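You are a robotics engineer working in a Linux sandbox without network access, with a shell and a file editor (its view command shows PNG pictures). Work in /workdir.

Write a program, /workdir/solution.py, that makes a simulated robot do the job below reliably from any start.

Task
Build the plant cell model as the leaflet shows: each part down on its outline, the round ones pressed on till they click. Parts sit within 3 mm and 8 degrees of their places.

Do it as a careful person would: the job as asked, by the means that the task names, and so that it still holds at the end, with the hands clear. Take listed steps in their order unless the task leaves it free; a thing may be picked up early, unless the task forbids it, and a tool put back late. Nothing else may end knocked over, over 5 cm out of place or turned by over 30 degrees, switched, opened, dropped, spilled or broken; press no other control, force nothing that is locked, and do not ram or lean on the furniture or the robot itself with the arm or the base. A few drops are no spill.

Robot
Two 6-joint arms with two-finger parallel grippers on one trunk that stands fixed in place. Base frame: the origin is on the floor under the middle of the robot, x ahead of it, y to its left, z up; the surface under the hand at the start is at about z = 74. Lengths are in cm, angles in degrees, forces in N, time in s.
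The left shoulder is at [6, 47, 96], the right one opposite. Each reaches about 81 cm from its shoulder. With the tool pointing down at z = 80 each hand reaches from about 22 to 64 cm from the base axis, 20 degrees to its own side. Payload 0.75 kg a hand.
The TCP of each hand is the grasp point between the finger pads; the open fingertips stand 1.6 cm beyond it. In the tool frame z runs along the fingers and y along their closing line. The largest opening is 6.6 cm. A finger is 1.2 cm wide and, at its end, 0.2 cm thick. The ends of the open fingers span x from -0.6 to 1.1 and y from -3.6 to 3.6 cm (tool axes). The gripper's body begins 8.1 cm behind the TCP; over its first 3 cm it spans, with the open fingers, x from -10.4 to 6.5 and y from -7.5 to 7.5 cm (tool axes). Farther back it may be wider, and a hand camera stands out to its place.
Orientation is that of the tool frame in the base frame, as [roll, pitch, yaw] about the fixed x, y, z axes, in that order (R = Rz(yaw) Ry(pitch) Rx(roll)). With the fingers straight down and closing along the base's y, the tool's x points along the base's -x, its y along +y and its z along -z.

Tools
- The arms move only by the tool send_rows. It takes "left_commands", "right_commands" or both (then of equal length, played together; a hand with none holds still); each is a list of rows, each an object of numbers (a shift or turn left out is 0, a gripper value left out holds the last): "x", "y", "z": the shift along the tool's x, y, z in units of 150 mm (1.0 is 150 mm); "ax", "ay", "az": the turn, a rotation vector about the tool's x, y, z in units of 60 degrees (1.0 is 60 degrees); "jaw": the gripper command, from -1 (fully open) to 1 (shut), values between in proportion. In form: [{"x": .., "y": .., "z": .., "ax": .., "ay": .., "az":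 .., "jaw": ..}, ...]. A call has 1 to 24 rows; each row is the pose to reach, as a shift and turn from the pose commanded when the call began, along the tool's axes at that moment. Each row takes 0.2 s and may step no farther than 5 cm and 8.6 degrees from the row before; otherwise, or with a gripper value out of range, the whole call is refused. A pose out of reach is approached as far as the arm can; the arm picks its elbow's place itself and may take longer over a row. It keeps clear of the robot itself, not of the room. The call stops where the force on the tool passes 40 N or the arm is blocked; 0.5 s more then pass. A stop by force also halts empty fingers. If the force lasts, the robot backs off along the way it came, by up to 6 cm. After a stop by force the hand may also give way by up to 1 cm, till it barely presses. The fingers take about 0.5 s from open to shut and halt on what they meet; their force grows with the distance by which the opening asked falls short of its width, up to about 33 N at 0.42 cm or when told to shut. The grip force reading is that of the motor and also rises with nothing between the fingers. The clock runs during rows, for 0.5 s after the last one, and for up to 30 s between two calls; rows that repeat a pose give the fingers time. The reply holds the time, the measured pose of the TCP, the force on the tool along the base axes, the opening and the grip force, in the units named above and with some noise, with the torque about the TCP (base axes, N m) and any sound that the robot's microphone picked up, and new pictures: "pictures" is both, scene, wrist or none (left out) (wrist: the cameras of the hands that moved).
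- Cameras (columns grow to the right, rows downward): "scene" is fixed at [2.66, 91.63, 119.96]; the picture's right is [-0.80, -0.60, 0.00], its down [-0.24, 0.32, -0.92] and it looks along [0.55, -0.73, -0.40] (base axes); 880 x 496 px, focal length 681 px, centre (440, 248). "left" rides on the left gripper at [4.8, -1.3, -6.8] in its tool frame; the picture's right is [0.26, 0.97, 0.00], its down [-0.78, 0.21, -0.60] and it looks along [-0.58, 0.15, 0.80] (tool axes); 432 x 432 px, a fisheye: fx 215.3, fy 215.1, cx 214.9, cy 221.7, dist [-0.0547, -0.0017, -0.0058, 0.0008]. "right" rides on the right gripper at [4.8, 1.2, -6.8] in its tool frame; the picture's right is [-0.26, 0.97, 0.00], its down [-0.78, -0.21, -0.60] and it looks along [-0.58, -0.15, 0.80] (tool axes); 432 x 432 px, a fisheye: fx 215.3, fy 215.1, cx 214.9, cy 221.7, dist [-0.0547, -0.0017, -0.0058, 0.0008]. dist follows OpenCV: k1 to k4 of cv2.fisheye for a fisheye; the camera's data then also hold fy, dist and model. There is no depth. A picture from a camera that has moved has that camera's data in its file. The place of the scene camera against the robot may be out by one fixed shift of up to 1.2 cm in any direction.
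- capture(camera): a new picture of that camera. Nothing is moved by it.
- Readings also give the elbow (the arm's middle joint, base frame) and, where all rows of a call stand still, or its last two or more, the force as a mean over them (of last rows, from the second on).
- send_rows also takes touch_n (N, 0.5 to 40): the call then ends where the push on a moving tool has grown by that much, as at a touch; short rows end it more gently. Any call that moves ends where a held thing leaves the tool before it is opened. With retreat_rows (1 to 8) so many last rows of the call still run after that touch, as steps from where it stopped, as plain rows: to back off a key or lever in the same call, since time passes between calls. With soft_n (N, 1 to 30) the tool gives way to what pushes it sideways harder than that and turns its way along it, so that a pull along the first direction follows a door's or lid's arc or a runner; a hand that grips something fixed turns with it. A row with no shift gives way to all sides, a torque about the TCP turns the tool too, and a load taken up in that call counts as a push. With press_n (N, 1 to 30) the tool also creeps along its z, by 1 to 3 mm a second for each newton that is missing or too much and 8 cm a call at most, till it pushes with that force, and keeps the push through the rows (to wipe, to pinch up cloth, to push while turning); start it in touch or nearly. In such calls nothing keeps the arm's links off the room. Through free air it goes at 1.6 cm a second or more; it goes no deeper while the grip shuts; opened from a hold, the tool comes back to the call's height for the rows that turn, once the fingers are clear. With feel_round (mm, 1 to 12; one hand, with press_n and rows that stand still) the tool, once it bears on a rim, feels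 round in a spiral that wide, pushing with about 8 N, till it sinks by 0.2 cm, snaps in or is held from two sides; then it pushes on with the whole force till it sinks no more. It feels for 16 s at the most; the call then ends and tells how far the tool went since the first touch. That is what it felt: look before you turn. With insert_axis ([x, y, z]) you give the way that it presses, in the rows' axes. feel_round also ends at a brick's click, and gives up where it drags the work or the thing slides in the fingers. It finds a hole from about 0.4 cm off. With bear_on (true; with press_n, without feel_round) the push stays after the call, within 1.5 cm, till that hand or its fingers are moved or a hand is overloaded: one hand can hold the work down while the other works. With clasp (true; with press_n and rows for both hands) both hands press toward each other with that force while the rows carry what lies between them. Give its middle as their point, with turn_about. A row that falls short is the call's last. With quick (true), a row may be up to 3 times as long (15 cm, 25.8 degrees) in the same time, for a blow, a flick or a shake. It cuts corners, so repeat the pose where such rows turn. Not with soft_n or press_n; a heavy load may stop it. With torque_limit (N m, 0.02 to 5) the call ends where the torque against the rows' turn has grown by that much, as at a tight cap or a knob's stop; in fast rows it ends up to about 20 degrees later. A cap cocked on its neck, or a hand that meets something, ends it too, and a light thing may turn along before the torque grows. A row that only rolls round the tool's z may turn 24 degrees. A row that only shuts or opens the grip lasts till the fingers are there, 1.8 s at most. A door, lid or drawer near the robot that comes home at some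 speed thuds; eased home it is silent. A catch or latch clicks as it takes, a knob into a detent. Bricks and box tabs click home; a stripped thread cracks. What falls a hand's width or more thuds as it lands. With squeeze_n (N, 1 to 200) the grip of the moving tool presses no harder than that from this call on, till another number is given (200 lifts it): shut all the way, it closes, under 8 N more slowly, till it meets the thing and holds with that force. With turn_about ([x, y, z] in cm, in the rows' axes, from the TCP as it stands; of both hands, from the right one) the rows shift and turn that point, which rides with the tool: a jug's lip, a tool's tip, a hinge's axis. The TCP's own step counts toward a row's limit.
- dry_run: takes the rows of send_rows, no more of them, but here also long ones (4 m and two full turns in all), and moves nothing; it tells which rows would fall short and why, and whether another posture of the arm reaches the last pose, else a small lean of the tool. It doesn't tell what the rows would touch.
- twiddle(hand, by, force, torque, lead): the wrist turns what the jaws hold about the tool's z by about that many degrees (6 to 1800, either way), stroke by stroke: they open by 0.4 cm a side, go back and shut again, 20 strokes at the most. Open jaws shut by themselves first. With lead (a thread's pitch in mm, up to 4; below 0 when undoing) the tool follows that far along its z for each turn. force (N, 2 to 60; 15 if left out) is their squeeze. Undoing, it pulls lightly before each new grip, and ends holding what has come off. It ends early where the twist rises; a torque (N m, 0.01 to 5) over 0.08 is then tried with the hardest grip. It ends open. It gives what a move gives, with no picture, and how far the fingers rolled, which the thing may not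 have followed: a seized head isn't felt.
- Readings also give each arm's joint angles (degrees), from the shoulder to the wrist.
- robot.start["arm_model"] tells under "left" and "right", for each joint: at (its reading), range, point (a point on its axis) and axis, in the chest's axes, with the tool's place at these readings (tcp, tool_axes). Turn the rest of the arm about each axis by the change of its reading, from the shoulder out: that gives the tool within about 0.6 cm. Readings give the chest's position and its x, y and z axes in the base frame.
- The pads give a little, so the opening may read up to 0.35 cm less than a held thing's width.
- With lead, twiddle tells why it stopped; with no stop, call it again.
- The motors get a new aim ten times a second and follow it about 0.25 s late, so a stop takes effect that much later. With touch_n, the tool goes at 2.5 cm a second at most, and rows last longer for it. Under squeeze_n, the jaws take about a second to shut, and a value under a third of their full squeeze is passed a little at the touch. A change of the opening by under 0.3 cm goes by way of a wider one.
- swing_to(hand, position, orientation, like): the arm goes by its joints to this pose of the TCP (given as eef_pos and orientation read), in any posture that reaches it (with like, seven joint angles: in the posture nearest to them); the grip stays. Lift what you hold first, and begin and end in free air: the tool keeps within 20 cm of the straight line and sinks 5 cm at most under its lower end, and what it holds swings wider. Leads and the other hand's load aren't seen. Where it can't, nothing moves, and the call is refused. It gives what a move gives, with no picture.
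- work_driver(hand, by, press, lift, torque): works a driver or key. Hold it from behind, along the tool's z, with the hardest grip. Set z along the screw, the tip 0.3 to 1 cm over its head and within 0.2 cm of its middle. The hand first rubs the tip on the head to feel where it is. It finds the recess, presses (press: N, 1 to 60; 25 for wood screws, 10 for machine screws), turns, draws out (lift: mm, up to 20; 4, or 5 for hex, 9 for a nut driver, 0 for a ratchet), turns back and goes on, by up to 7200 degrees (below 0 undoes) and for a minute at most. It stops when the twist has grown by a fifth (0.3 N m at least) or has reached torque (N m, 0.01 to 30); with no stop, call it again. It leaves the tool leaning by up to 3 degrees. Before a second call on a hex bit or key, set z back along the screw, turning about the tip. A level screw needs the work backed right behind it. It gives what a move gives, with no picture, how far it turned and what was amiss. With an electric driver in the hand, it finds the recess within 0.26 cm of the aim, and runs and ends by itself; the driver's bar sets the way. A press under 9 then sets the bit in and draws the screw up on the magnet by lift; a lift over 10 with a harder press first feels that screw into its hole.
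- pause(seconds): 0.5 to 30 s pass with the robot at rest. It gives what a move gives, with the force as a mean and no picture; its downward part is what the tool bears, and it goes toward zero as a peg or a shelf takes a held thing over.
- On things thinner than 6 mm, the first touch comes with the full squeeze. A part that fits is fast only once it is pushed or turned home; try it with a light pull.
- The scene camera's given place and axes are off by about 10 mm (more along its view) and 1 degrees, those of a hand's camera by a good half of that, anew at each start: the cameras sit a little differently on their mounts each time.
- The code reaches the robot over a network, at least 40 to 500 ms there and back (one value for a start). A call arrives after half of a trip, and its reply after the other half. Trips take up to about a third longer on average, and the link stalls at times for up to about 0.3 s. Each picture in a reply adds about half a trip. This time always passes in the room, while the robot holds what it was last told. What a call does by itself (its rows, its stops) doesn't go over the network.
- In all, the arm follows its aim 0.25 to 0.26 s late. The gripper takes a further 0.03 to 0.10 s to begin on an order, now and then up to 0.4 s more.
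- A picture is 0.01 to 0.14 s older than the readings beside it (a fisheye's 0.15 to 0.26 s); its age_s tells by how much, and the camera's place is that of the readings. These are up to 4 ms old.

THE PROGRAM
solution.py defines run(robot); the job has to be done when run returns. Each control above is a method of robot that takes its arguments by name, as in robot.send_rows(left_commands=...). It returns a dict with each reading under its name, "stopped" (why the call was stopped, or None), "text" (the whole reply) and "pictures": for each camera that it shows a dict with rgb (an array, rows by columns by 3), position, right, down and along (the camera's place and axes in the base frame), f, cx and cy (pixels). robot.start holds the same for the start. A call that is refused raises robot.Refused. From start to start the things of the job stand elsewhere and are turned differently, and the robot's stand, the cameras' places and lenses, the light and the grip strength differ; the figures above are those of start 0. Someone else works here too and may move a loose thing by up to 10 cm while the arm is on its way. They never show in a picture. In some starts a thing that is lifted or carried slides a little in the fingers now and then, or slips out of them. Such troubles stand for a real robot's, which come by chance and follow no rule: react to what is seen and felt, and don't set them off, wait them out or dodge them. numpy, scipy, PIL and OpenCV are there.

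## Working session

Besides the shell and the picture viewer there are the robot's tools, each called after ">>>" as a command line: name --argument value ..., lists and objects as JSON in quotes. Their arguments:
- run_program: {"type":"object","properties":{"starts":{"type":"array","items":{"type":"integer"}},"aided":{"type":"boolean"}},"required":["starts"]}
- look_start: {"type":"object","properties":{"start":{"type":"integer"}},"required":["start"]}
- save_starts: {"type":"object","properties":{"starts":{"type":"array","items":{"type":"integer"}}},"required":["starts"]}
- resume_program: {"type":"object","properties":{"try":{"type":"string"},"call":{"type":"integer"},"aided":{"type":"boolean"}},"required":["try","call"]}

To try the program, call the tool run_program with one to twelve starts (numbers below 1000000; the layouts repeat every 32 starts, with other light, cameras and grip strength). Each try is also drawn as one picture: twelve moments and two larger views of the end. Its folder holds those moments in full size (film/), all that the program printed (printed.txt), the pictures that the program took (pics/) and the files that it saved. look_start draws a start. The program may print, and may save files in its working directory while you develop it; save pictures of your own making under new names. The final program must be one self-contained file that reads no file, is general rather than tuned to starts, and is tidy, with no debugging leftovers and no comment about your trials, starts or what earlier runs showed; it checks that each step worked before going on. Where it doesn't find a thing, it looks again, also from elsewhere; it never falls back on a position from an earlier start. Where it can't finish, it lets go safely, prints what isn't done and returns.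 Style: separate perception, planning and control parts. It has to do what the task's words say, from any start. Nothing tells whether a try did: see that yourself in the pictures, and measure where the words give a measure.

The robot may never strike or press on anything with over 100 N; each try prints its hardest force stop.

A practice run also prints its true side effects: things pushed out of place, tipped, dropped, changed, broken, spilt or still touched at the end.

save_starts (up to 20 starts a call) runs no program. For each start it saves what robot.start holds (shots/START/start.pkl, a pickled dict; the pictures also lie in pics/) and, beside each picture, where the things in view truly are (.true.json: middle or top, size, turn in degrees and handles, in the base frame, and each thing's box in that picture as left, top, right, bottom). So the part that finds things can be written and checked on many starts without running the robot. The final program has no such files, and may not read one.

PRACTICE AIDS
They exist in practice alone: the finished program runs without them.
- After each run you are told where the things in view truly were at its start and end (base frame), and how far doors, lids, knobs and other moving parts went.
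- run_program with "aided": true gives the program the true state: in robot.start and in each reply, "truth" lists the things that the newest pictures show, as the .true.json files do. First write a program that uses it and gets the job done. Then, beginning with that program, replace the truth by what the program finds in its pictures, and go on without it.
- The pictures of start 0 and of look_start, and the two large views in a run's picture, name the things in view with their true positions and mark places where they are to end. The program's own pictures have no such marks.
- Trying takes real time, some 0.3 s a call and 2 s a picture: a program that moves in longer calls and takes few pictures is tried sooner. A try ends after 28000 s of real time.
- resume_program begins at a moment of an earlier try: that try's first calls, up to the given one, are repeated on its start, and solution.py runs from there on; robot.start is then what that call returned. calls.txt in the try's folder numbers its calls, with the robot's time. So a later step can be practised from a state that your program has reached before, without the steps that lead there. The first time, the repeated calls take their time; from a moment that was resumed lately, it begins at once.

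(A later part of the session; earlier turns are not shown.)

```bash
cd /workdir && cat src/30_view.py src/32_base.py
```

```text
# ======================================================================
# Perception: pictures
# ======================================================================

class Lens:
    """A hand camera's fisheye, between camera axes and pixels."""

    def __init__(self, picture):
        self.focal = np.array([picture["f"], picture.get("fy", picture["f"])])
        self.centre = np.array([picture["cx"], picture["cy"]])
        self.dist = np.asarray(picture["dist"], float)
        self.height, self.width = picture["rgb"].shape[:2]
        columns, rows = np.meshgrid(np.arange(self.width), np.arange(self.height))
        self.all_rays = self.rays(np.stack([columns, rows], -1)).astype(np.float32)
        self.field = self.in_field(np.stack([columns, rows], -1))

    def in_field(self, pixels):
        return np.hypot(pixels[..., 0] - self.width / 2, pixels[..., 1] - self.height / 2) < self.width / 2 - 7

    def _stretch(self, angle):
        square, k = angle * angle, self.dist
        return 1 + square * (k[0] + square * (k[1] + square * (k[2] + square * k[3])))

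    def pixels(self, points):
        across = np.hypot(points[..., 0], points[..., 1]) + 1e-12
        angle = np.minimum(np.arctan2(across, points[..., 2]), 1.7)
        return points[..., :2] * (angle * self._stretch(angle) / across)[..., None] * self.focal + self.centre

    def rays(self, pixels):
        flat = (np.asarray(pixels, float) - self.centre) / self.focal
        radius = np.linalg.norm(flat, axis=-1) + 1e-12
        angle = radius
        for _ in range(8):
            angle = np.minimum(radius / self._stretch(angle), 1.7)
        return np.concatenate([flat * (np.sin(angle) / radius)[..., None], np.cos(angle)[..., None]], -1)


class Fingers:
    """The two wedge-shaped fingers as a hand's camera sees them."""

    TIP = 1.6

    def __init__(self, mount, gap):
        self.mount, self.gap = mount, gap

    def hide(self, points, margin=0.08):
        """Whether a finger is in front of each point given in the camera's axes."""
        normals = np.array([[0, 0, 1], [-1, 0, 0.36], [1, 0, 0.2], [0, -1, -0.1], [0, 1, 0.44]], np.float32)
        bounds = self.TIP * normals[:, 2] + (0, 0.17, 0.82, -self.gap / 2, self.gap / 2 + 0.18) + margin
        hidden = False
        for side in (1, -1):
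            faces = normals * (1, side, 1)
            room = (bounds - faces @ self.mount[:3, 3]).astype(np.float32)
            rate = points @ (faces @ self.mount[:3, :3]).T.astype(np.float32) + 1e-9
            enter = np.where(rate < 0, room / rate, 0).max(-1)
            leave = np.where(rate > 0, room / rate, 1).min(-1)
            hidden = hidden | (np.maximum(enter, 0) < np.minimum(leave, 1))
        return hidden


class View:
    """One picture of a hand's camera, with the best known poses of that camera and of the cell base."""

    WOOD = np.array([0.23, -0.42, 4.75], np.float32)
    FLOOR_TINT = np.array([-0.2, 0.07, 0.3], np.float32)

    def __init__(self, rgb, lens, pose, fingers, base):
        self.rgb = rgb.astype(np.float32)
        self.log = np.log(self.rgb + 8)
        self.lens, self.pose, self.fingers, self.base = lens, pose, fingers, base
        self.finger_mask = fingers.hide(30 * lens.all_rays)
        self.clear = lens.field & ~self.finger_mask

    @cached_property
    def tint(self):
        """Each pixel's redness, blueness and brightness against the wood, whatever the camera's white balance."""
        red, green, blue = np.moveaxis(self.log, -1, 0)
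        tint = np.stack([red - green, blue - green, self.log.mean(-1)], -1) - self.WOOD
        pixels = 4 * np.argwhere(self.clear[::4, ::4])
        on_floor = off_base(self.base, self.on_plane(pixels[:, ::-1], FLOOR_Z)) < 0
        misses = tint[tuple(pixels.T)] - on_floor[:, None] * self.FLOOR_TINT
        cast = np.zeros(3, np.float32)
        for spread in (0.15, 0.1, 0.07, 0.05, 0.05):
            weights = np.exp(-0.5 * np.square((misses - cast) / (spread, 1.5 * spread, 0.5)).sum(1)) + 1e-9
            cast = (weights @ misses / weights.sum()).astype(np.float32)
        return tint - cast

    @cached_property
    def grain(self):
        """The edges' directions as vectors at twice their angle, about 1 long on any clear edge."""
        smooth = cv2.GaussianBlur(self.log, (0, 0), 0.9)
        right, down = (cv2.Sobel(smooth, cv2.CV_32F, *order, scale=0.125) for order in ((1, 0), (0, 1)))
        right, down = (slope - 0.55 * slope.mean(-1, keepdims=True) for slope in (right, down))
        xx, xy, yy = (right * right).sum(-1), (right * down).sum(-1), (down * down).sum(-1)
        return np.stack([xx - yy, 2 * xy], -1) / (xx + yy + 0.022 ** 2)[..., None]

    def colouring(self, kind):
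        """From 0 to 1: how far each pixel's tint has gone from the wood's toward that of a kind of part."""
        wanted = kind.tint.astype(np.float32)
        return np.clip(self.tint @ wanted / (wanted @ wanted), 0, 1) * self.clear

    def edginess(self, pixels, normals):
        """From -1 to 1: how plainly an edge with that normal runs through each pixel."""
        grain = sample(self.grain, pixels.reshape(-1, pixels.shape[-2], 2)).reshape(pixels.shape)
        return grain[..., 0] * (normals[:, 0] ** 2 - normals[:, 1] ** 2) + grain[..., 1] * 2 * normals.prod(1)

    def pixels(self, points):
        return self.lens.pixels(carry(inverse(self.pose), points))

    def on_plane(self, pixels, height):
        rays = self.lens.rays(pixels) @ self.pose[:3, :3].T
        return self.pose[:3, 3] + rays * ((height - self.pose[2, 3]) / np.minimum(rays[..., 2], -1e-3))[..., None]

    def _look_up(self, mask, pixels):
        index = np.round(pixels).astype(int)
        return mask[np.clip(index[..., 1], 0, self.lens.height - 1), np.clip(index[..., 0], 0, self.lens.width - 1)]

    def is_clear(self, pixels):
        return self._look_up(self.clear, pixels)

    def before_fingers(self, pixels, points):
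        """Whether points in the camera's axes, at those pixels, stand out against a finger behind them."""
        return self._look_up(self.finger_mask, pixels) & ~self.fingers.hide(points)

    def cover(self, points):
        """Marks as hidden all that lies behind a convex body, given by points in the room."""
        mask = np.zeros(self.clear.shape, np.uint8)
        cv2.fillConvexPoly(mask, cv2.convexHull(np.round(self.pixels(points)).astype(np.int32)), 1)
        self.clear &= cv2.dilate(mask, np.ones((7, 7))) == 0

    def from_above(self, image, points):
        """One of the view's images at a grid of points in the room, and where they are seen."""
        pixels = self.pixels(points)
        return sample(image, pixels), self.is_clear(pixels)


def level_grid(middle, half, height, scale):
    """Points of a level square, scale to the cm: columns run along x, rows along y."""
    steps = np.arange(-round(half * scale), round(half * scale) + 1) / scale
    x, y = np.meshgrid(middle[0] + steps, middle[1] + steps)
    return np.stack([x, y, np.full_like(x, height)], -1)


def sample(image, pixels):
    pixels = pixels.astype(np.float32)
    return cv2.remap(image, pixels[..., 0], pixels[..., 1], cv2.INTER_LINEAR, borderMode=cv2.BORDER_REPLICATE)


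def profiles(image, pixels, normals, offsets):
    """Picture values along each normal, averaged over three parallel lines."""
    lines = pixels[:, None] + offsets[None, :, None] * normals[:, None]
    sideways = np.c_[-normals[:, 1], normals[:, 0]][:, None]
    return sum(sample(image, lines + k * sideways) for k in (-1, 0, 1)) / 3


def peak_near(response, index):
    """Sub-sample place of the maximum of each row next to index."""
    rows = np.arange(len(index))
    index = np.clip(index, 3, response.shape[1] - 4)
    index = index - 2 + np.argmax(np.stack([response[rows, index + k] for k in range(-2, 3)], 1), 1)
    before, here, after = (response[rows, index + k] for k in (-1, 0, 1))
    return index + np.clip(0.5 * (before - after) / np.minimum(before - 2 * here + after, -1e-9), -1, 1)


def edge_normals(lens, pose, points, tangents):
    """Pixels of a model's edge points and the edges' normals in the picture."""
    pixels = lens.pixels(carry(pose, points))
    along = unit(lens.pixels(carry(pose, points + 0.01 * tangents)) - pixels)
    return pixels, np.c_[-along[:, 1], along[:, 0]]


def edge_gradients(lens, pose, points, normals):
    """Pixels of model points, and how they move along their normals with a twist of the model."""
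    seen = carry(pose, points)
    pixels = lens.pixels(seen)
    slope = np.stack([((lens.pixels(seen + 1e-3 * axis) - pixels) * normals).sum(1) * 1e3
                      for axis in pose[:3, :3].T], 1)
    return pixels, np.c_[slope, np.radians(np.cross(points, slope))]


@dataclass
class Edges:
    """Points on a model's edges, their normals in a picture, where it shows them, and with what weight."""
    points: np.ndarray
    normals: np.ndarray
    found: np.ndarray
    weights: np.ndarray

    @staticmethod
    def join(groups):
        return Edges(*map(np.concatenate, zip(*((one.points, one.normals, one.found, one.weights) for one in groups))))


@dataclass
class Fit:
    """A model's pose in the camera, and how many of its visible edge points lie on edges."""
    pose: np.ndarray
    hits: int
    visible: int

    @property
    def support(self):
        return self.hits / max(self.visible, 1)


def fit_edges(lens, pose, edges, scale, guess, spread):
    """Robustly fits a pose in the camera to edges, held to a guess within a spread; tells which edges it meets."""
    prior, misses = np.diag(1 / np.square(spread)), np.full(len(edges.points), np.inf)
    for _ in range(4 if len(edges.points) >= 8 else 0):
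        pixels, jacobian = edge_gradients(lens, pose, edges.points, edges.normals)
        misses = ((edges.found - pixels) * edges.normals).sum(1)
        trust = edges.weights / (1 + np.square(misses / scale)) ** 2 / scale ** 2
        pull = jacobian.T @ (trust * misses) + prior @ twist_of(inverse(pose) @ guess)
        pose = pose @ twist(np.linalg.solve(jacobian.T @ (jacobian * trust[:, None]) + prior, pull))
    return pose, (abs(misses) < 1.0) & (edges.weights > 0.09)
# ======================================================================
# Perception: the cell base
# ======================================================================

class BaseTracker:
    """Finds the cell base's pose in a camera from its rim, its printed outlines and the parts that sit on it."""

    OUTER, INNER_TOP, INNER_FOOT = range(3)

    def __init__(self):
        points, tangents, inks, owners = [], [], [], []
        for number, slot in enumerate(SLOTS):
            if slot.z == 0:
                kind = slot.kind
                ring, along = oval(kind.length / 2 + 0.018, kind.width / 2 + 0.02, kind.power,
                                   int(6 * (kind.length + kind.width)))
                points.append(carry(slot.pose, ring))
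                tangents.append(along @ slot.pose[:3, :3].T)
                inks += [self._ink_filter(kind.ink)] * len(ring)
                owners += [number] * len(ring)
        self.outline, self.outline_tangents = np.vstack(points), np.vstack(tangents)
        self.inks, self.owners = np.array(inks, np.float32), np.array(owners)
        self.outer = octagon(*BASE_HALF, BASE_CORNER)
        self.inner = octagon(BASE_HALF[0] - RIM_WIDTH, BASE_HALF[1] - RIM_WIDTH, BASE_CORNER - 0.586 * RIM_WIDTH)
        rim = []
        for edge, (corners, z) in enumerate([(self.outer, RIM_HEIGHT), (self.inner, RIM_HEIGHT), (self.inner, 0)]):
            for a, b in zip(corners, np.roll(corners, -1, 0)):
                count = int(np.linalg.norm(b - a) * 1.5)
                rim += [[*(a + (b - a) * k / (count + 1)), z, *unit(b - a), 0, edge] for k in range(1, count + 1)]
        rim = np.array(rim)
        self.rim, self.rim_tangents, self.rim_edges = rim[:, :3], rim[:, 3:6], rim[:, 6]
        self.rim_outward = np.cross(self.rim_tangents, (0, 0, 1))

    @staticmethod
    def _ink_filter(ink):
        contrast = np.log(np.array(ink) + 8) - np.log(FLOOR_COLOUR + 8)
        weights = contrast - 0.84 * contrast.mean()
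        return weights / (weights @ contrast)

    def _outline_edges(self, view, pose, reach, placed):
        eye = inverse(pose)[:3, 3]
        sharp = eye[2] / np.square(self.outline - eye).sum(1) * view.lens.focal[0] > 4.5
        pixels, normals = edge_normals(view.lens, pose, self.outline, self.outline_tangents)
        use = sharp & ~np.isin(self.owners, [SLOTS.index(slot) for slot in placed]) & view.is_clear(pixels)
        if not use.any():
            return Edges(self.outline[use], normals[use], pixels[use], np.zeros(0))
        pixels, normals, side = pixels[use], normals[use], 9
        offsets = np.arange(-reach - 5, reach + 5.1, 0.5)
        values = profiles(view.log, pixels, normals, offsets)
        ink = gaussian_filter1d(np.einsum("nsc,nc->ns", values, self.inks[use]), 1.5, axis=1)
        rise, fall = (ink[:, side:-side] - other for other in (ink[:, :-2 * side], ink[:, 2 * side:]))
        index, rows = np.minimum(rise, fall).argmax(1), np.arange(len(pixels))
        flanks = np.minimum(values[rows, index], values[rows, index + 2 * side])
        seen = (np.minimum(rise, fall)[rows, index] > 0.2) & (flanks[:, 1] > np.log(60))
        found = pixels + (offsets[side] + 0.5 * peak_near(rise + fall, index))[:, None] * normals
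        return Edges(self.outline[use], normals, found, 1.0 * seen)

    def _rim_edges(self, view, pose, reach):
        eye = inverse(pose)[:3, 3]
        within = ((eye - self.rim) * self.rim_outward).sum(1) < 0
        pixels, normals = edge_normals(view.lens, pose, self.rim, self.rim_tangents)
        outward = view.lens.pixels(carry(pose, self.rim + 0.01 * self.rim_outward)) - pixels
        normals *= np.sign((outward * normals).sum(1))[:, None]
        use = np.where(self.rim_edges == self.INNER_TOP, ~within, within) & view.is_clear(pixels)
        if not use.any():
            return Edges(self.rim[use], normals[use], pixels[use], np.zeros(0))
        pixels, normals, side = pixels[use], normals[use], 7
        outer = (self.rim_edges[use] == self.OUTER)[:, None]
        offsets = np.arange(-reach - 5, reach + 5.1, 0.5)
        values = profiles(view.rgb, pixels, normals, offsets)
        step = gaussian_filter1d(np.where(outer, values[..., 0] - 0.8 * values[..., 1], -values[..., 0]), 2, 1, 1)
        before, after = np.roll(values, side, 1), np.roll(values, -side, 1)
        green, other = np.where(outer[..., None], before, after), np.where(outer[..., None], after, before)
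        warmth = other[..., 0] / (other[..., 1] + 1)
        fits = ((green[..., 1] > 1.05 * green[..., 0]) & (green[..., 1] > 1.25 * green[..., 2]) & (other[..., 0] > 60)
                & np.where(outer, warmth > 1.12, (abs(warmth - 1) < 0.13) & (other[..., 0] > 1.5 * green[..., 0])))
        index = (step * fits)[:, side:-side].argmax(1) + side
        seen = (step * fits)[np.arange(len(index)), index] > 1.5
        found = pixels + (offsets[0] + 0.5 * peak_near(step, index))[:, None] * normals
        return Edges(self.rim[use], normals, found, 0.5 * seen)

    @staticmethod
    def _part_edges(view, pose, reach, slot):
        edges = SHAPES[slot.kind].measure(view, pose @ slot.pose, reach, foot=False)
        share = np.clip(8 / np.linalg.norm((pose @ slot.pose)[:3, 3]), 0.25, 1) ** 2
        step = 1 if share > 0.5 else 2 if share > 0.2 else 4
        return Edges(carry(slot.pose, edges.points[::step]), edges.normals[::step], edges.found[::step],
                     0.4 * edges.weights[::step])

    def fit(self, view, guess, placed, rough=False):
        """Refines a guess of the base's pose in the camera; placed lists the slots that hold their parts."""
        pose = guess
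        for reach in (30, 20, 12, 7, 4, 3, 2) if rough else (10, 6, 4, 3, 2):
            groups = [self._rim_edges(view, pose, reach)]
            groups += [self._outline_edges(view, pose, min(reach, 7), placed)] if reach <= 10 else []
            groups += [self._part_edges(view, pose, reach, slot) for slot in placed if reach <= 4]
            pose, hits = fit_edges(view.lens, pose, Edges.join(groups), max(reach, 3) / 3.5, guess, (2, 2, 1, 4, 4, 8))
        return Fit(pose, int(hits.sum()), len(hits))

    def search(self, view, middle):
        """Rough level poses of the base within 32 cm of middle, from its pale floor in a green rim."""
        scale, half = 2.0, 52.0
        top, seen = view.from_above(view.rgb, level_grid(middle, half, FLOOR_Z, scale))
        red, green, blue = np.moveaxis(top + 1, -1, 0)
        pale = seen & (abs(red / green - 1) < 0.12) & (blue / green > 0.5) & (blue / green < 0.8) & (green > 90)
        rim = seen & (green > 1.2 * red) & (green > 1.3 * blue)
        other = seen & ~pale & ~rim
        best = (-np.inf,)
        for yaw in range(0, 180, 5):
            masks = []
            for corners in (self.inner, self.outer * 1.03, self.outer * 1.15):
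                masks.append(np.zeros((85, 85), np.float32))
                polygon = corners @ turn((0, 0, yaw))[:2, :2].T * scale + 42
                cv2.fillConvexPoly(masks[-1], np.round(polygon * 16).astype(np.int32), 1.0, shift=4)
            floor, wall, outside = masks[0], masks[1] - masks[0], masks[2] - masks[1]
            score = sum(cv2.matchTemplate(mask.astype(np.float32), gain, cv2.TM_CCORR) for mask, gain in
                        ((pale, floor - wall - 2 * outside), (rim, 3 * wall), (other, -0.5 * floor - wall)))
            _, value, _, place = cv2.minMaxLoc(score)
            best = max(best, (value, yaw, place))
        x, y = np.asarray(middle[:2]) + (np.array(best[2]) + 42) / scale - half
        return [level_frame(x, y, FLOOR_Z, best[1] + flip) for flip in (0, 180)]

    def discover(self, view, placed):
        """The base's fit wherever a view shows it plainly enough to tell which way round it lies, or None."""
        guesses = inverse(view.pose) @ self.search(view, view.base[:3, 3])
        worse, fit = sorted((self.fit(view, guess, placed, True) for guess in guesses), key=lambda fit: fit.hits)
        return fit if fit.support > 0.55 and fit.hits > max(worse.hits + 25, 80) else None

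    def locate(self, view, placed):
        """The base's fit in a view: near where it was, or else wherever the view shows it; None if it doesn't."""
        for rough in (False, True):
            fit = self.fit(view, inverse(view.pose) @ view.base, placed, rough)
            if fit.support > 0.62 and fit.hits > 60:
                return self.fit(view, fit.pose, placed)
        return self.discover(view, placed)
```

```bash
cd /workdir && cat src/34_part.py src/36_find.py src/38_terrain.py src/40_bench.py
```

```text
# ======================================================================
# Perception: the parts
# ======================================================================

class Shape:
    """A part's convex body, with its foot in the plane z = 0, and its outline in pictures."""

    RING = 48
    BEVEL = (0.12, 0.12)

    def __init__(self, kind):
        self.kind = kind
        facets = 0.98 if kind.dome else 0.997
        a, b, top = facets * kind.length / 2, facets * kind.width / 2, kind.height
        if kind.dome:
            slope = np.radians(np.arange(0, 90, 9))
            levels = [(0, 0), *zip(a * (1 - np.cos(slope)), top - kind.dome * (1 - np.sin(slope)))]
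        else:
            border, step = kind.plate or self.BEVEL
            levels = [(0, 0), (0, top - step), (border, top)]
        rings = [oval(a - inset, b - inset, kind.power, self.RING) for inset, _ in levels]
        self.cloud = np.vstack([ring + (0, 0, z) for (ring, _), (_, z) in zip(rings, levels)])
        self.shoulder, self.shoulder_tangents = self.cloud[self.RING:2 * self.RING], rings[1][1]
        self.plate, self.plate_tangents = self.cloud[-self.RING::2], rings[-1][1][::2]

    def lowest(self, pose):
        return pose[2, 3] + (self.cloud @ pose[2, :3]).min()

    def outline(self, pose, count=64):
        """Points and tangents of the silhouette, for a pose in the camera."""
        seen = carry(pose, self.cloud)
        ahead = unit(seen.mean(0))
        across = unit(np.cross(ahead, (0, 1, 0.01)))
        flat = np.c_[seen @ across, seen @ np.cross(ahead, across)] / np.maximum(seen @ ahead, 0.1)[:, None]
        hull = cv2.convexHull(flat.astype(np.float32), returnPoints=False)[:, 0]
        hull = np.r_[hull, hull[0]]
        along = np.r_[0, np.cumsum(np.linalg.norm(np.diff(flat[hull], axis=0), axis=1))]
        marks = np.linspace(0, along[-1], count, endpoint=False)
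        points = np.stack([np.interp(marks, along, column) for column in self.cloud[hull].T], 1)
        return points, unit(np.roll(points, -1, 0) - np.roll(points, 1, 0))

    def crease(self, pose):
        """The stretch of a flat top's edge that lies inside the silhouette."""
        sight = unit(inverse(pose)[:3, 3] - self.shoulder)
        facing = (sight * np.cross(self.shoulder_tangents, (0, 0, 1))).sum(1) > 0.2
        use = facing & (sight[:, 2] > 0.2) & (self.kind.dome == 0)
        return self.shoulder[use], self.shoulder_tangents[use]

    def edges(self, pose, count=64):
        """The silhouette, the crease, and the edge of the pale plate that some parts have on top."""
        use = (unit(inverse(pose)[:3, 3] - self.plate)[:, 2] > 0.3) & bool(self.kind.plate)
        pieces = self.outline(pose, count), self.crease(pose), (self.plate[use], self.plate_tangents[use])
        return [np.vstack(column) for column in zip(*pieces)]

    def measure(self, view, pose, reach, foot=True):
        """The visible edges, sought within a reach in pixels; without foot, a flat part's lower edges are left out."""
        points, tangents = self.edges(pose)
        pixels, normals = edge_normals(view.lens, pose, points, tangents)
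        use = view.is_clear(pixels) | (view.lens.in_field(pixels) & view.before_fingers(pixels, carry(pose, points)))
        if not foot and not self.kind.dome:
            use &= points[:, 2] > 0.5
        points, pixels, normals = points[use], pixels[use], normals[use]
        if not use.any():
            return Edges(points, normals, pixels, np.zeros(0))
        offsets = np.arange(-reach - 3, reach + 3.1, 0.5)
        steepness = np.linalg.norm(gaussian_filter1d(profiles(view.rgb, pixels, normals, offsets), 1.5, 1, 1), axis=2)
        match = view.edginess(pixels + offsets[:, None, None] * normals, normals).T
        merit = np.sqrt(steepness) * np.maximum(match, 0) * np.exp(-0.3 * np.square(offsets / reach))
        index = merit[:, 6:-6].argmax(1) + 6
        found = pixels + (offsets[0] + 0.5 * peak_near(steepness, index))[:, None] * normals
        return Edges(points, normals, found, np.clip(match[np.arange(len(index)), index], 0, 1) ** 2)

    def search(self, view, poses, shifts, foot=True):
        """Of all the poses in the camera, each with all the shifts, the one whose edges and colour match best."""
        colouring = view.colouring(self.kind)
        best, best_score = poses[0], -np.inf
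        for pose in poses:
            points, tangents = self.edges(pose, 36)
            weights = np.where(points[:, 2] > 0.5, 1.0, 0.5 * (foot or self.kind.dome > 0))
            pixels = view.lens.pixels(carry(pose, points) + shifts[:, None])
            match = view.edginess(pixels, edge_normals(view.lens, pose, points, tangents)[1])
            ring = pixels[:, :36]
            spokes = ring - ring.mean(1, keepdims=True)
            filling = sample(colouring, ring - 0.25 * spokes) - sample(colouring, ring + 0.25 * spokes)
            clear = view.is_clear(pixels)
            scores = np.where(clear, match, 0.3) @ weights / weights.sum() + 0.5 * (filling * clear[:, :36]).mean(1)
            wall = self.crease(pose)[0][::2] * (1, 1, 0.5)
            if len(wall):
                wall = view.lens.pixels(carry(pose, wall) + shifts[:, None])
                scores += 0.4 * np.where(view.is_clear(wall), sample(colouring, wall) - 0.7, 0).mean(1)
            if scores.max() > best_score:
                best, best_score = shifted(pose, shifts[scores.argmax()]), scores.max()
        return best, best_score

    def fit(self, view, guess, spread, foot=True):
        """Refines a pose in the camera that is good to a few pixels, held to the guess within a spread."""
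        pose = guess
        for reach in (3.5, 2.5, 1.5, 1.5):
            edges = self.measure(view, pose, reach, foot)
            pose, hits = fit_edges(view.lens, pose, edges, reach / 2.2, guess, spread)
        clear = view.is_clear(edges.found)
        return Fit(pose, int((hits & clear).sum()), max(clear.sum(), 20))

    def tints(self, view, pose):
        """The tints at points spread within the silhouette."""
        pixels = view.lens.pixels(carry(pose, self.outline(pose, 24)[0]))
        middle = pixels.mean(0)
        within = middle + (pixels - middle) * np.array([0.25, 0.5, 0.65, 0.8])[:, None, None]
        return sample(view.tint, within)[view.is_clear(within)]


SHAPES = {kind: Shape(kind) for kind in KINDS}


@dataclass(eq=False)
class Part:
    """A loose part, with the pose of its foot in the room and how sure that sighting is."""
    kind: Kind
    pose: np.ndarray
    sureness: float = 1.0
    failed_headings: list = field(default_factory=list)

    @property
    def middle(self):
        return carry(self.pose, (0, 0, self.kind.height / 2))

    @property
    def upright(self):
        return lean_of(self.pose) < 8

    @property
    def body(self):
        return carry(self.pose, SHAPES[self.kind].cloud)

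    def move_to(self, pose):
        """Takes a newly seen pose, the way round that is nearest to the old one."""
        twist_round = wrap(yaw_of(inverse(self.pose) @ pose))
        back = twist_round if self.kind.round else twist_round - wrap(twist_round, 180)
        self.pose = pose @ frame(axes=level_axes(-back))
        if lean_of(self.pose) < 3:
            self.pose = levelled(self.pose, self.pose[2, 3])

    def footprint(self, margin=0.0):
        """Points whose convex hull, seen from above, is the part grown by a margin."""
        body = self.body
        return body + margin * unit((body - self.middle) * (1, 1, 0))


def tint_miss(kind, tints):
    """How far tints are from those that a kind of part shows."""
    span = np.subtract(kind.deep, kind.pale)
    rest = tints[..., :2] - kind.pale
    rest = rest - np.clip(rest @ span / (span @ span), 0, 1)[..., None] * span
    shade = tints[..., 2] - np.clip(tints[..., 2], *kind.brightness)
    return np.sqrt(np.square(rest).sum(-1) + np.square(0.4 * shade)) / max(np.linalg.norm(kind.tint[:2]) / 0.4, 1)


def is_wood(tints):
    """Wood keeps its hue in shade and glare, which only deepen or pale it."""
    paleness = tints[..., 1]
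    return ((abs(tints[..., 0] + 0.4 * paleness) < 0.085) & (paleness > -0.25) & (paleness < 0.17)
            & (tints[..., 2] > -1.0))


def is_floor(tints):
    return (np.linalg.norm(tints[..., :2] - View.FLOOR_TINT[:2], axis=-1) < 0.13) & (tints[..., 2] > -1.0)


class PartFinder:
    """Finds the loose parts in one view: spots of their colour first, then their outline round each spot."""

    SCALE = 3.0

    def __init__(self, view, ground):
        self.view, self.base, self.ground = view, view.base, ground
        eye = view.pose[:3, 3]
        self.grid = level_grid(eye, max(1.45 * (eye[2] - TABLE_Z), 20), TABLE_Z + 1.5, self.SCALE)
        on_base = off_base(self.base, self.grid) < 0
        self.grid[on_base, 2] += FLOOR_HEIGHT
        self.tint, self.seen = view.from_above(view.tint, self.grid)

    def _blurred(self, radius):
        weight = self.seen.astype(np.float32)
        total, count = (cv2.GaussianBlur(image, (0, 0), radius * self.SCALE)
                        for image in (self.tint * weight[..., None], weight))
        return total / np.maximum(count, 1e-3)[..., None]

    def spots(self, kind, most=8):
        inner, outer = self._blurred(0.22 * kind.width), self._blurred(0.7 * kind.width + 0.5)
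        contrast = ((inner - outer) @ unit(kind.tint) * (tint_miss(kind, inner) < 0.17) * self.seen).astype(np.float32)
        size = 2 * int(kind.length * self.SCALE / 2) + 1
        peaks = (contrast >= cv2.dilate(contrast, np.ones((size, size)))) & (contrast > 0.12 * np.linalg.norm(kind.tint))
        return self.grid[peaks][np.argsort(-contrast[peaks])[:most]]

    def _surround(self, shape, pose):
        """The share of bare ground round an outline."""
        view = self.view
        pixels = view.lens.pixels(carry(pose, shape.outline(pose, 24)[0]))
        per_cm = view.lens.focal[0] / np.linalg.norm(pose[:3, 3])
        ring = pixels + unit(pixels - pixels.mean(0)) * per_cm * np.array([0.6, 1.0])[:, None, None]
        tints = sample(view.tint, ring)[view.is_clear(ring)]
        near_base = off_base(self.base, (view.pose @ pose)[:3, 3]) < 1
        return (is_wood(tints) | (is_floor(tints) & near_base)).sum() / max(len(tints), 12)

    def examine(self, kind, spot, rests=(np.eye(3),)):
        """The part of that kind that best fits round a spot, in one of the given ways of resting."""
        view, shape = self.view, SHAPES[kind]
        ground = self.ground(spot)
        sight = spot - view.pose[:3, 3]
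        spot = spot + 0.7 * unit(sight) * (1, 1, 0)
        into_camera, poses = inverse(view.pose), []
        for rest in rests:
            turns = [0] if kind.round and rest[2, 2] > 0.9 else range(0, 180 if rest[2, 2] > 0.9 else 360, 12)
            for yaw in turns:
                axes = turn((0, 0, yaw)) @ rest
                place = np.r_[spot[:2] - axes[:2, 2] * kind.height / 2, ground - (shape.cloud @ axes[2]).min()]
                poses.append(into_camera @ frame(place, axes))
        step = max(0.17, 2 * np.linalg.norm(poses[0][:3, 3]) / view.lens.focal[0])
        rough, score = shape.search(view, poses, lattice(1.3 + 0.1 * kind.length, step, view.pose[:2, :3]))
        if score < 0.3:
            return None
        upright = lean_of(view.pose @ rough) < 1
        fit = shape.fit(view, rough, (0.6, 0.6, 0.35, 0.3, 0.3, 8) if upright else (0.4, 0.4, 0.4, 5, 5, 5))
        tints = shape.tints(view, fit.pose)
        if len(tints) < 40:
            return None
        misses = {other: tint_miss(other, tints.mean(0)) for other in KINDS}
        colour = np.exp(-np.square(misses[kind] / 0.15)) * (misses[kind] < min(misses.values()) + 0.04)
        apart = np.interp(self._surround(shape, fit.pose), (0.3, 0.75), (0, 1))
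        return Part(kind, view.pose @ fit.pose, fit.support * colour * apart)

    def find(self, kinds):
        parts = [self.examine(kind, spot) for kind in kinds for spot in self.spots(kind)]
        return distinct([part for part in parts if part and part.sureness >= 0.3])

    def shows(self, part):
        """Whether the part would be in plain sight."""
        near = apart(part.pose, self.view.pose) < 1.2 * (self.view.pose[2, 3] - TABLE_Z)
        return near and self.view.is_clear(self.view.pixels(part.body[::8])).mean() > 0.85


def distinct(parts):
    """The surest of the sightings at each place."""
    kept = []
    for part in sorted(parts, key=lambda part: -part.sureness):
        if all(np.linalg.norm((part.middle - other.middle)[:2]) > 0.5 * (part.kind.width + other.kind.width)
               for other in kept):
            kept.append(part)
    return kept


def refit_standing(view, kind, guess, ground, reach, yaws=(0,)):
    """The pose in the room, and the support, of a part that stands within reach of a guess, at about a height."""
    shape, into_camera = SHAPES[kind], inverse(view.pose)
    sight = carry(guess, (0, 0, kind.height / 2)) - view.pose[:3, 3]
    shifts, results = lattice(reach, 0.12, guess[:3, :2].T @ view.pose[:3, :3]), []
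    for rise in (-0.25, 0, 0.25, 0.5):
        seen = into_camera @ shifted(guess, sight * (ground + rise - guess[2, 3]) / sight[2])
        rough, score = shape.search(view, seen @ frame(axes=level_axes((0,) if kind.round else yaws)), shifts)
        fit = shape.fit(view, rough, (0.4, 0.4, 0.15, 0.3, 0.3, 6))
        pose = view.pose @ fit.pose
        results.append((fit.support + 0.3 * score - 0.4 * (pose[2, 3] - ground - 0.1) ** 2, pose, fit.support))
    return max(results, key=lambda result: result[0])[1:]


def refit_held(view, kind, held):
    """The pose in the tool, and the support, of a held part that may have slid or swung between the fingers."""
    shape, from_tool = SHAPES[kind], inverse(view.fingers.mount)
    fit = shape.fit(view, from_tool @ held, (0.08, 0.08, 0.05, 0.5, 0.5, 1), foot=False)
    pivots = [frame(GRIP_POINT, turn((0, swing, 0))) @ frame(-GRIP_POINT) for swing in range(-36, 37, 6)]
    rough, _ = shape.search(view, [from_tool @ pivot @ held for pivot in pivots],
                            lattice(1.2, 0.12, from_tool[:3, [0, 2]].T), foot=False)
    slid = shape.fit(view, rough, (0.3, 0.3, 0.3, 3, 3, 3), foot=False)
    fit = slid if slid.support > fit.support + 0.12 else fit
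    return view.fingers.mount @ fit.pose, fit.support
# ======================================================================
# Perception: the table
# ======================================================================

class Terrain:
    """A map of the table from above, without the kit: its heights, and where a part could be set down."""

    SCALE = 4.0
    CORNER = np.array([10.0, -80.0])
    SIZE = (85, 160)
    TRAY_HALF = np.array([12.5, 10.5, 0.0])
    TRAY_FLOOR, TRAY_RIM, TRAY_RIM_WIDTH = 0.6, 1.0, 0.8
    CLUTTER_SLOPE = 2.5

    def __init__(self, views, base, parts):
        x, y = (corner + np.arange(size * self.SCALE) / self.SCALE for corner, size in zip(self.CORNER, self.SIZE))
        self.points = np.stack(np.broadcast_arrays(x[:, None], y[None], TABLE_Z + 0.7), -1)
        seen, wood, paleness = np.sum([self._survey(view) for view in views], axis=0, dtype=np.float32)
        loose, spanned = np.zeros((2, *seen.shape), np.float32)
        for part in parts:
            self.paint(loose, part.footprint(1.2), 1)
        self.paint(spanned, np.vstack([base_corners(base)] + [part.footprint(3.0) for part in parts]), 1)
        beside_base = off_base(base, self.points)
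        clutter = np.uint8((wood < 0.4 * seen) & (loose == 0) & (beside_base > 1.5))
        for operation, size in ((cv2.MORPH_OPEN, 5), (cv2.MORPH_CLOSE, 13)):
            clutter = cv2.morphologyEx(clutter, operation, np.ones((size, size)))
        self.heights = TABLE_Z + self.CLUTTER_SLOPE * self.depth_within(clutter)
        self.level = (spanned > 0) & (seen > 0) & (clutter == 0)
        paleness = np.where((wood > 0) & (clutter == 0) & (beside_base > 0), paleness / np.maximum(wood, 1), -0.05)
        for tray in self._trays(np.float32(paleness), 1 - loose, spanned):
            outside = self._off_tray(tray, self.points)
            rim = (outside < 0) & (outside > -self.TRAY_RIM_WIDTH)
            self.heights[outside < 0] = TABLE_Z + np.where(rim, self.TRAY_RIM, self.TRAY_FLOOR)[outside < 0]
            self.level &= ~rim

    def _survey(self, view):
        """Which cells a view shows, which of them are wood, and how pale that wood is."""
        eye = view.pose[:3, 3]
        tint, seen = view.from_above(view.tint, self.points)
        seen &= np.linalg.norm(self.points[..., :2] - eye[:2], axis=-1) < 1.5 * (eye[2] - TABLE_Z)
        seen = cv2.erode(np.uint8(seen), np.ones((5, 5))) > 0
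        tint = cv2.GaussianBlur(tint, (0, 0), 1.0)
        wood = seen & is_wood(tint)
        return seen, wood, wood * np.clip(tint @ (-1, 1, 0.15), -0.12, 0.15)

    def _off_tray(self, tray, points):
        return (abs(carry(inverse(tray), points)) - self.TRAY_HALF)[..., :2].max(-1)

    def _trays(self, paleness, valid, area):
        """The poses of the wooden trays, which are paler than the table, with their middles in an area."""
        patch = level_grid((0, 0), 18, 0, self.SCALE).transpose(1, 0, 2)
        yaws, contrasts = np.arange(-90, 90, 5), []
        for yaw in yaws:
            outside = self._off_tray(level_frame(0, 0, 0, yaw), patch)
            inner, outer = (cv2.filter2D(paleness * valid, -1, band) / (cv2.filter2D(valid, -1, band) + 1)
                            for band in (np.float32(abs(outside - half) < abs(half)) for half in (-1.5, 0.6)))
            contrasts.append((inner - outer) * area)
        contrasts, trays = np.array(contrasts), []
        while contrasts.max() > 0.07:
            index, row, column = np.unravel_index(contrasts.argmax(), contrasts.shape)
            trays.append(level_frame(*self.points[row, column], yaws[index]))
            contrasts[:, np.linalg.norm(self.points - trays[-1][:3, 3], axis=-1) < 26] = 0
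        return trays

    def depth_within(self, mask):
        return cv2.distanceTransform(np.uint8(mask), cv2.DIST_L2, 5) / self.SCALE

    def paint(self, image, points, value):
        """Raises a map to a value within the convex hull of points."""
        cells = np.round((points[:, 1::-1] - self.CORNER[::-1]) * self.SCALE * 16).astype(np.int32)
        layer = cv2.fillConvexPoly(np.zeros_like(image), cv2.convexHull(cells), float(value), shift=4)
        np.maximum(image, layer, out=image)

    def at(self, image, points):
        cells = np.round((points[..., :2] - self.CORNER) * self.SCALE).astype(int)
        return image[np.clip(cells[..., 0], 0, image.shape[0] - 1), np.clip(cells[..., 1], 0, image.shape[1] - 1)]
# ======================================================================
# Perception: what is known of the table
# ======================================================================

@dataclass
class Bench:
    """The cell base, the slots that hold their parts, and the sightings of loose parts."""
    base: np.ndarray
    terrain: Terrain = None
    parts: list = field(default_factory=list)
    placed: list = field(default_factory=list)

    @property
    def open_slots(self):
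        return [slot for slot in SLOTS if slot not in self.placed]

    @property
    def placed_parts(self):
        return [Part(slot.kind, self.base @ slot.pose) for slot in self.placed]

    def ground(self, point):
        """The height at which a part would stand at that point."""
        if off_base(self.base, point) < 0:
            return FLOOR_Z
        if self.terrain is None:
            return TABLE_Z + Terrain.TRAY_FLOOR / 2
        return min(self.terrain.at(self.terrain.heights, point), TABLE_Z + Terrain.TRAY_FLOOR)

    def wanted(self, kind):
        return sum(slot.kind == kind for slot in self.open_slots)

    def loose(self, kind):
        """The surest sightings of a kind, as many as the model still needs."""
        sightings = [part for part in self.parts if part.kind == kind]
        return sorted(sightings, key=lambda part: -part.sureness)[:self.wanted(kind)]

    @property
    def loose_parts(self):
        return [part for kind in KINDS for part in self.loose(kind)]

    def update(self, view, kinds=KINDS):
        """Takes in what a view shows of the loose parts, and doubts those that it should show and doesn't."""
        finder, kinds = PartFinder(view, self.ground), [kind for kind in kinds if self.wanted(kind)]
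        missed = [part for part in self.parts if part.kind in kinds and finder.shows(part)]
        for seen in finder.find(kinds):
            if any(apart(seen.pose, part.pose) < 1 and part.kind == seen.kind for part in self.placed_parts):
                continue
            known = [part for part in self.parts if part.kind == seen.kind and apart(part.pose, seen.pose) < 2]
            if not known:
                self.parts.append(seen)
                continue
            part = known[0]
            if seen.sureness > part.sureness - 0.25 or part in missed:
                part.move_to(seen.pose)
            part.sureness = min(max(part.sureness, seen.sureness) + 0.15 * min(part.sureness, seen.sureness), 1)
            missed = [other for other in missed if other is not part]
        for part in missed:
            part.sureness *= 0.5
        self.parts = [part for part in distinct(self.parts) if part.sureness >= 0.3]
```

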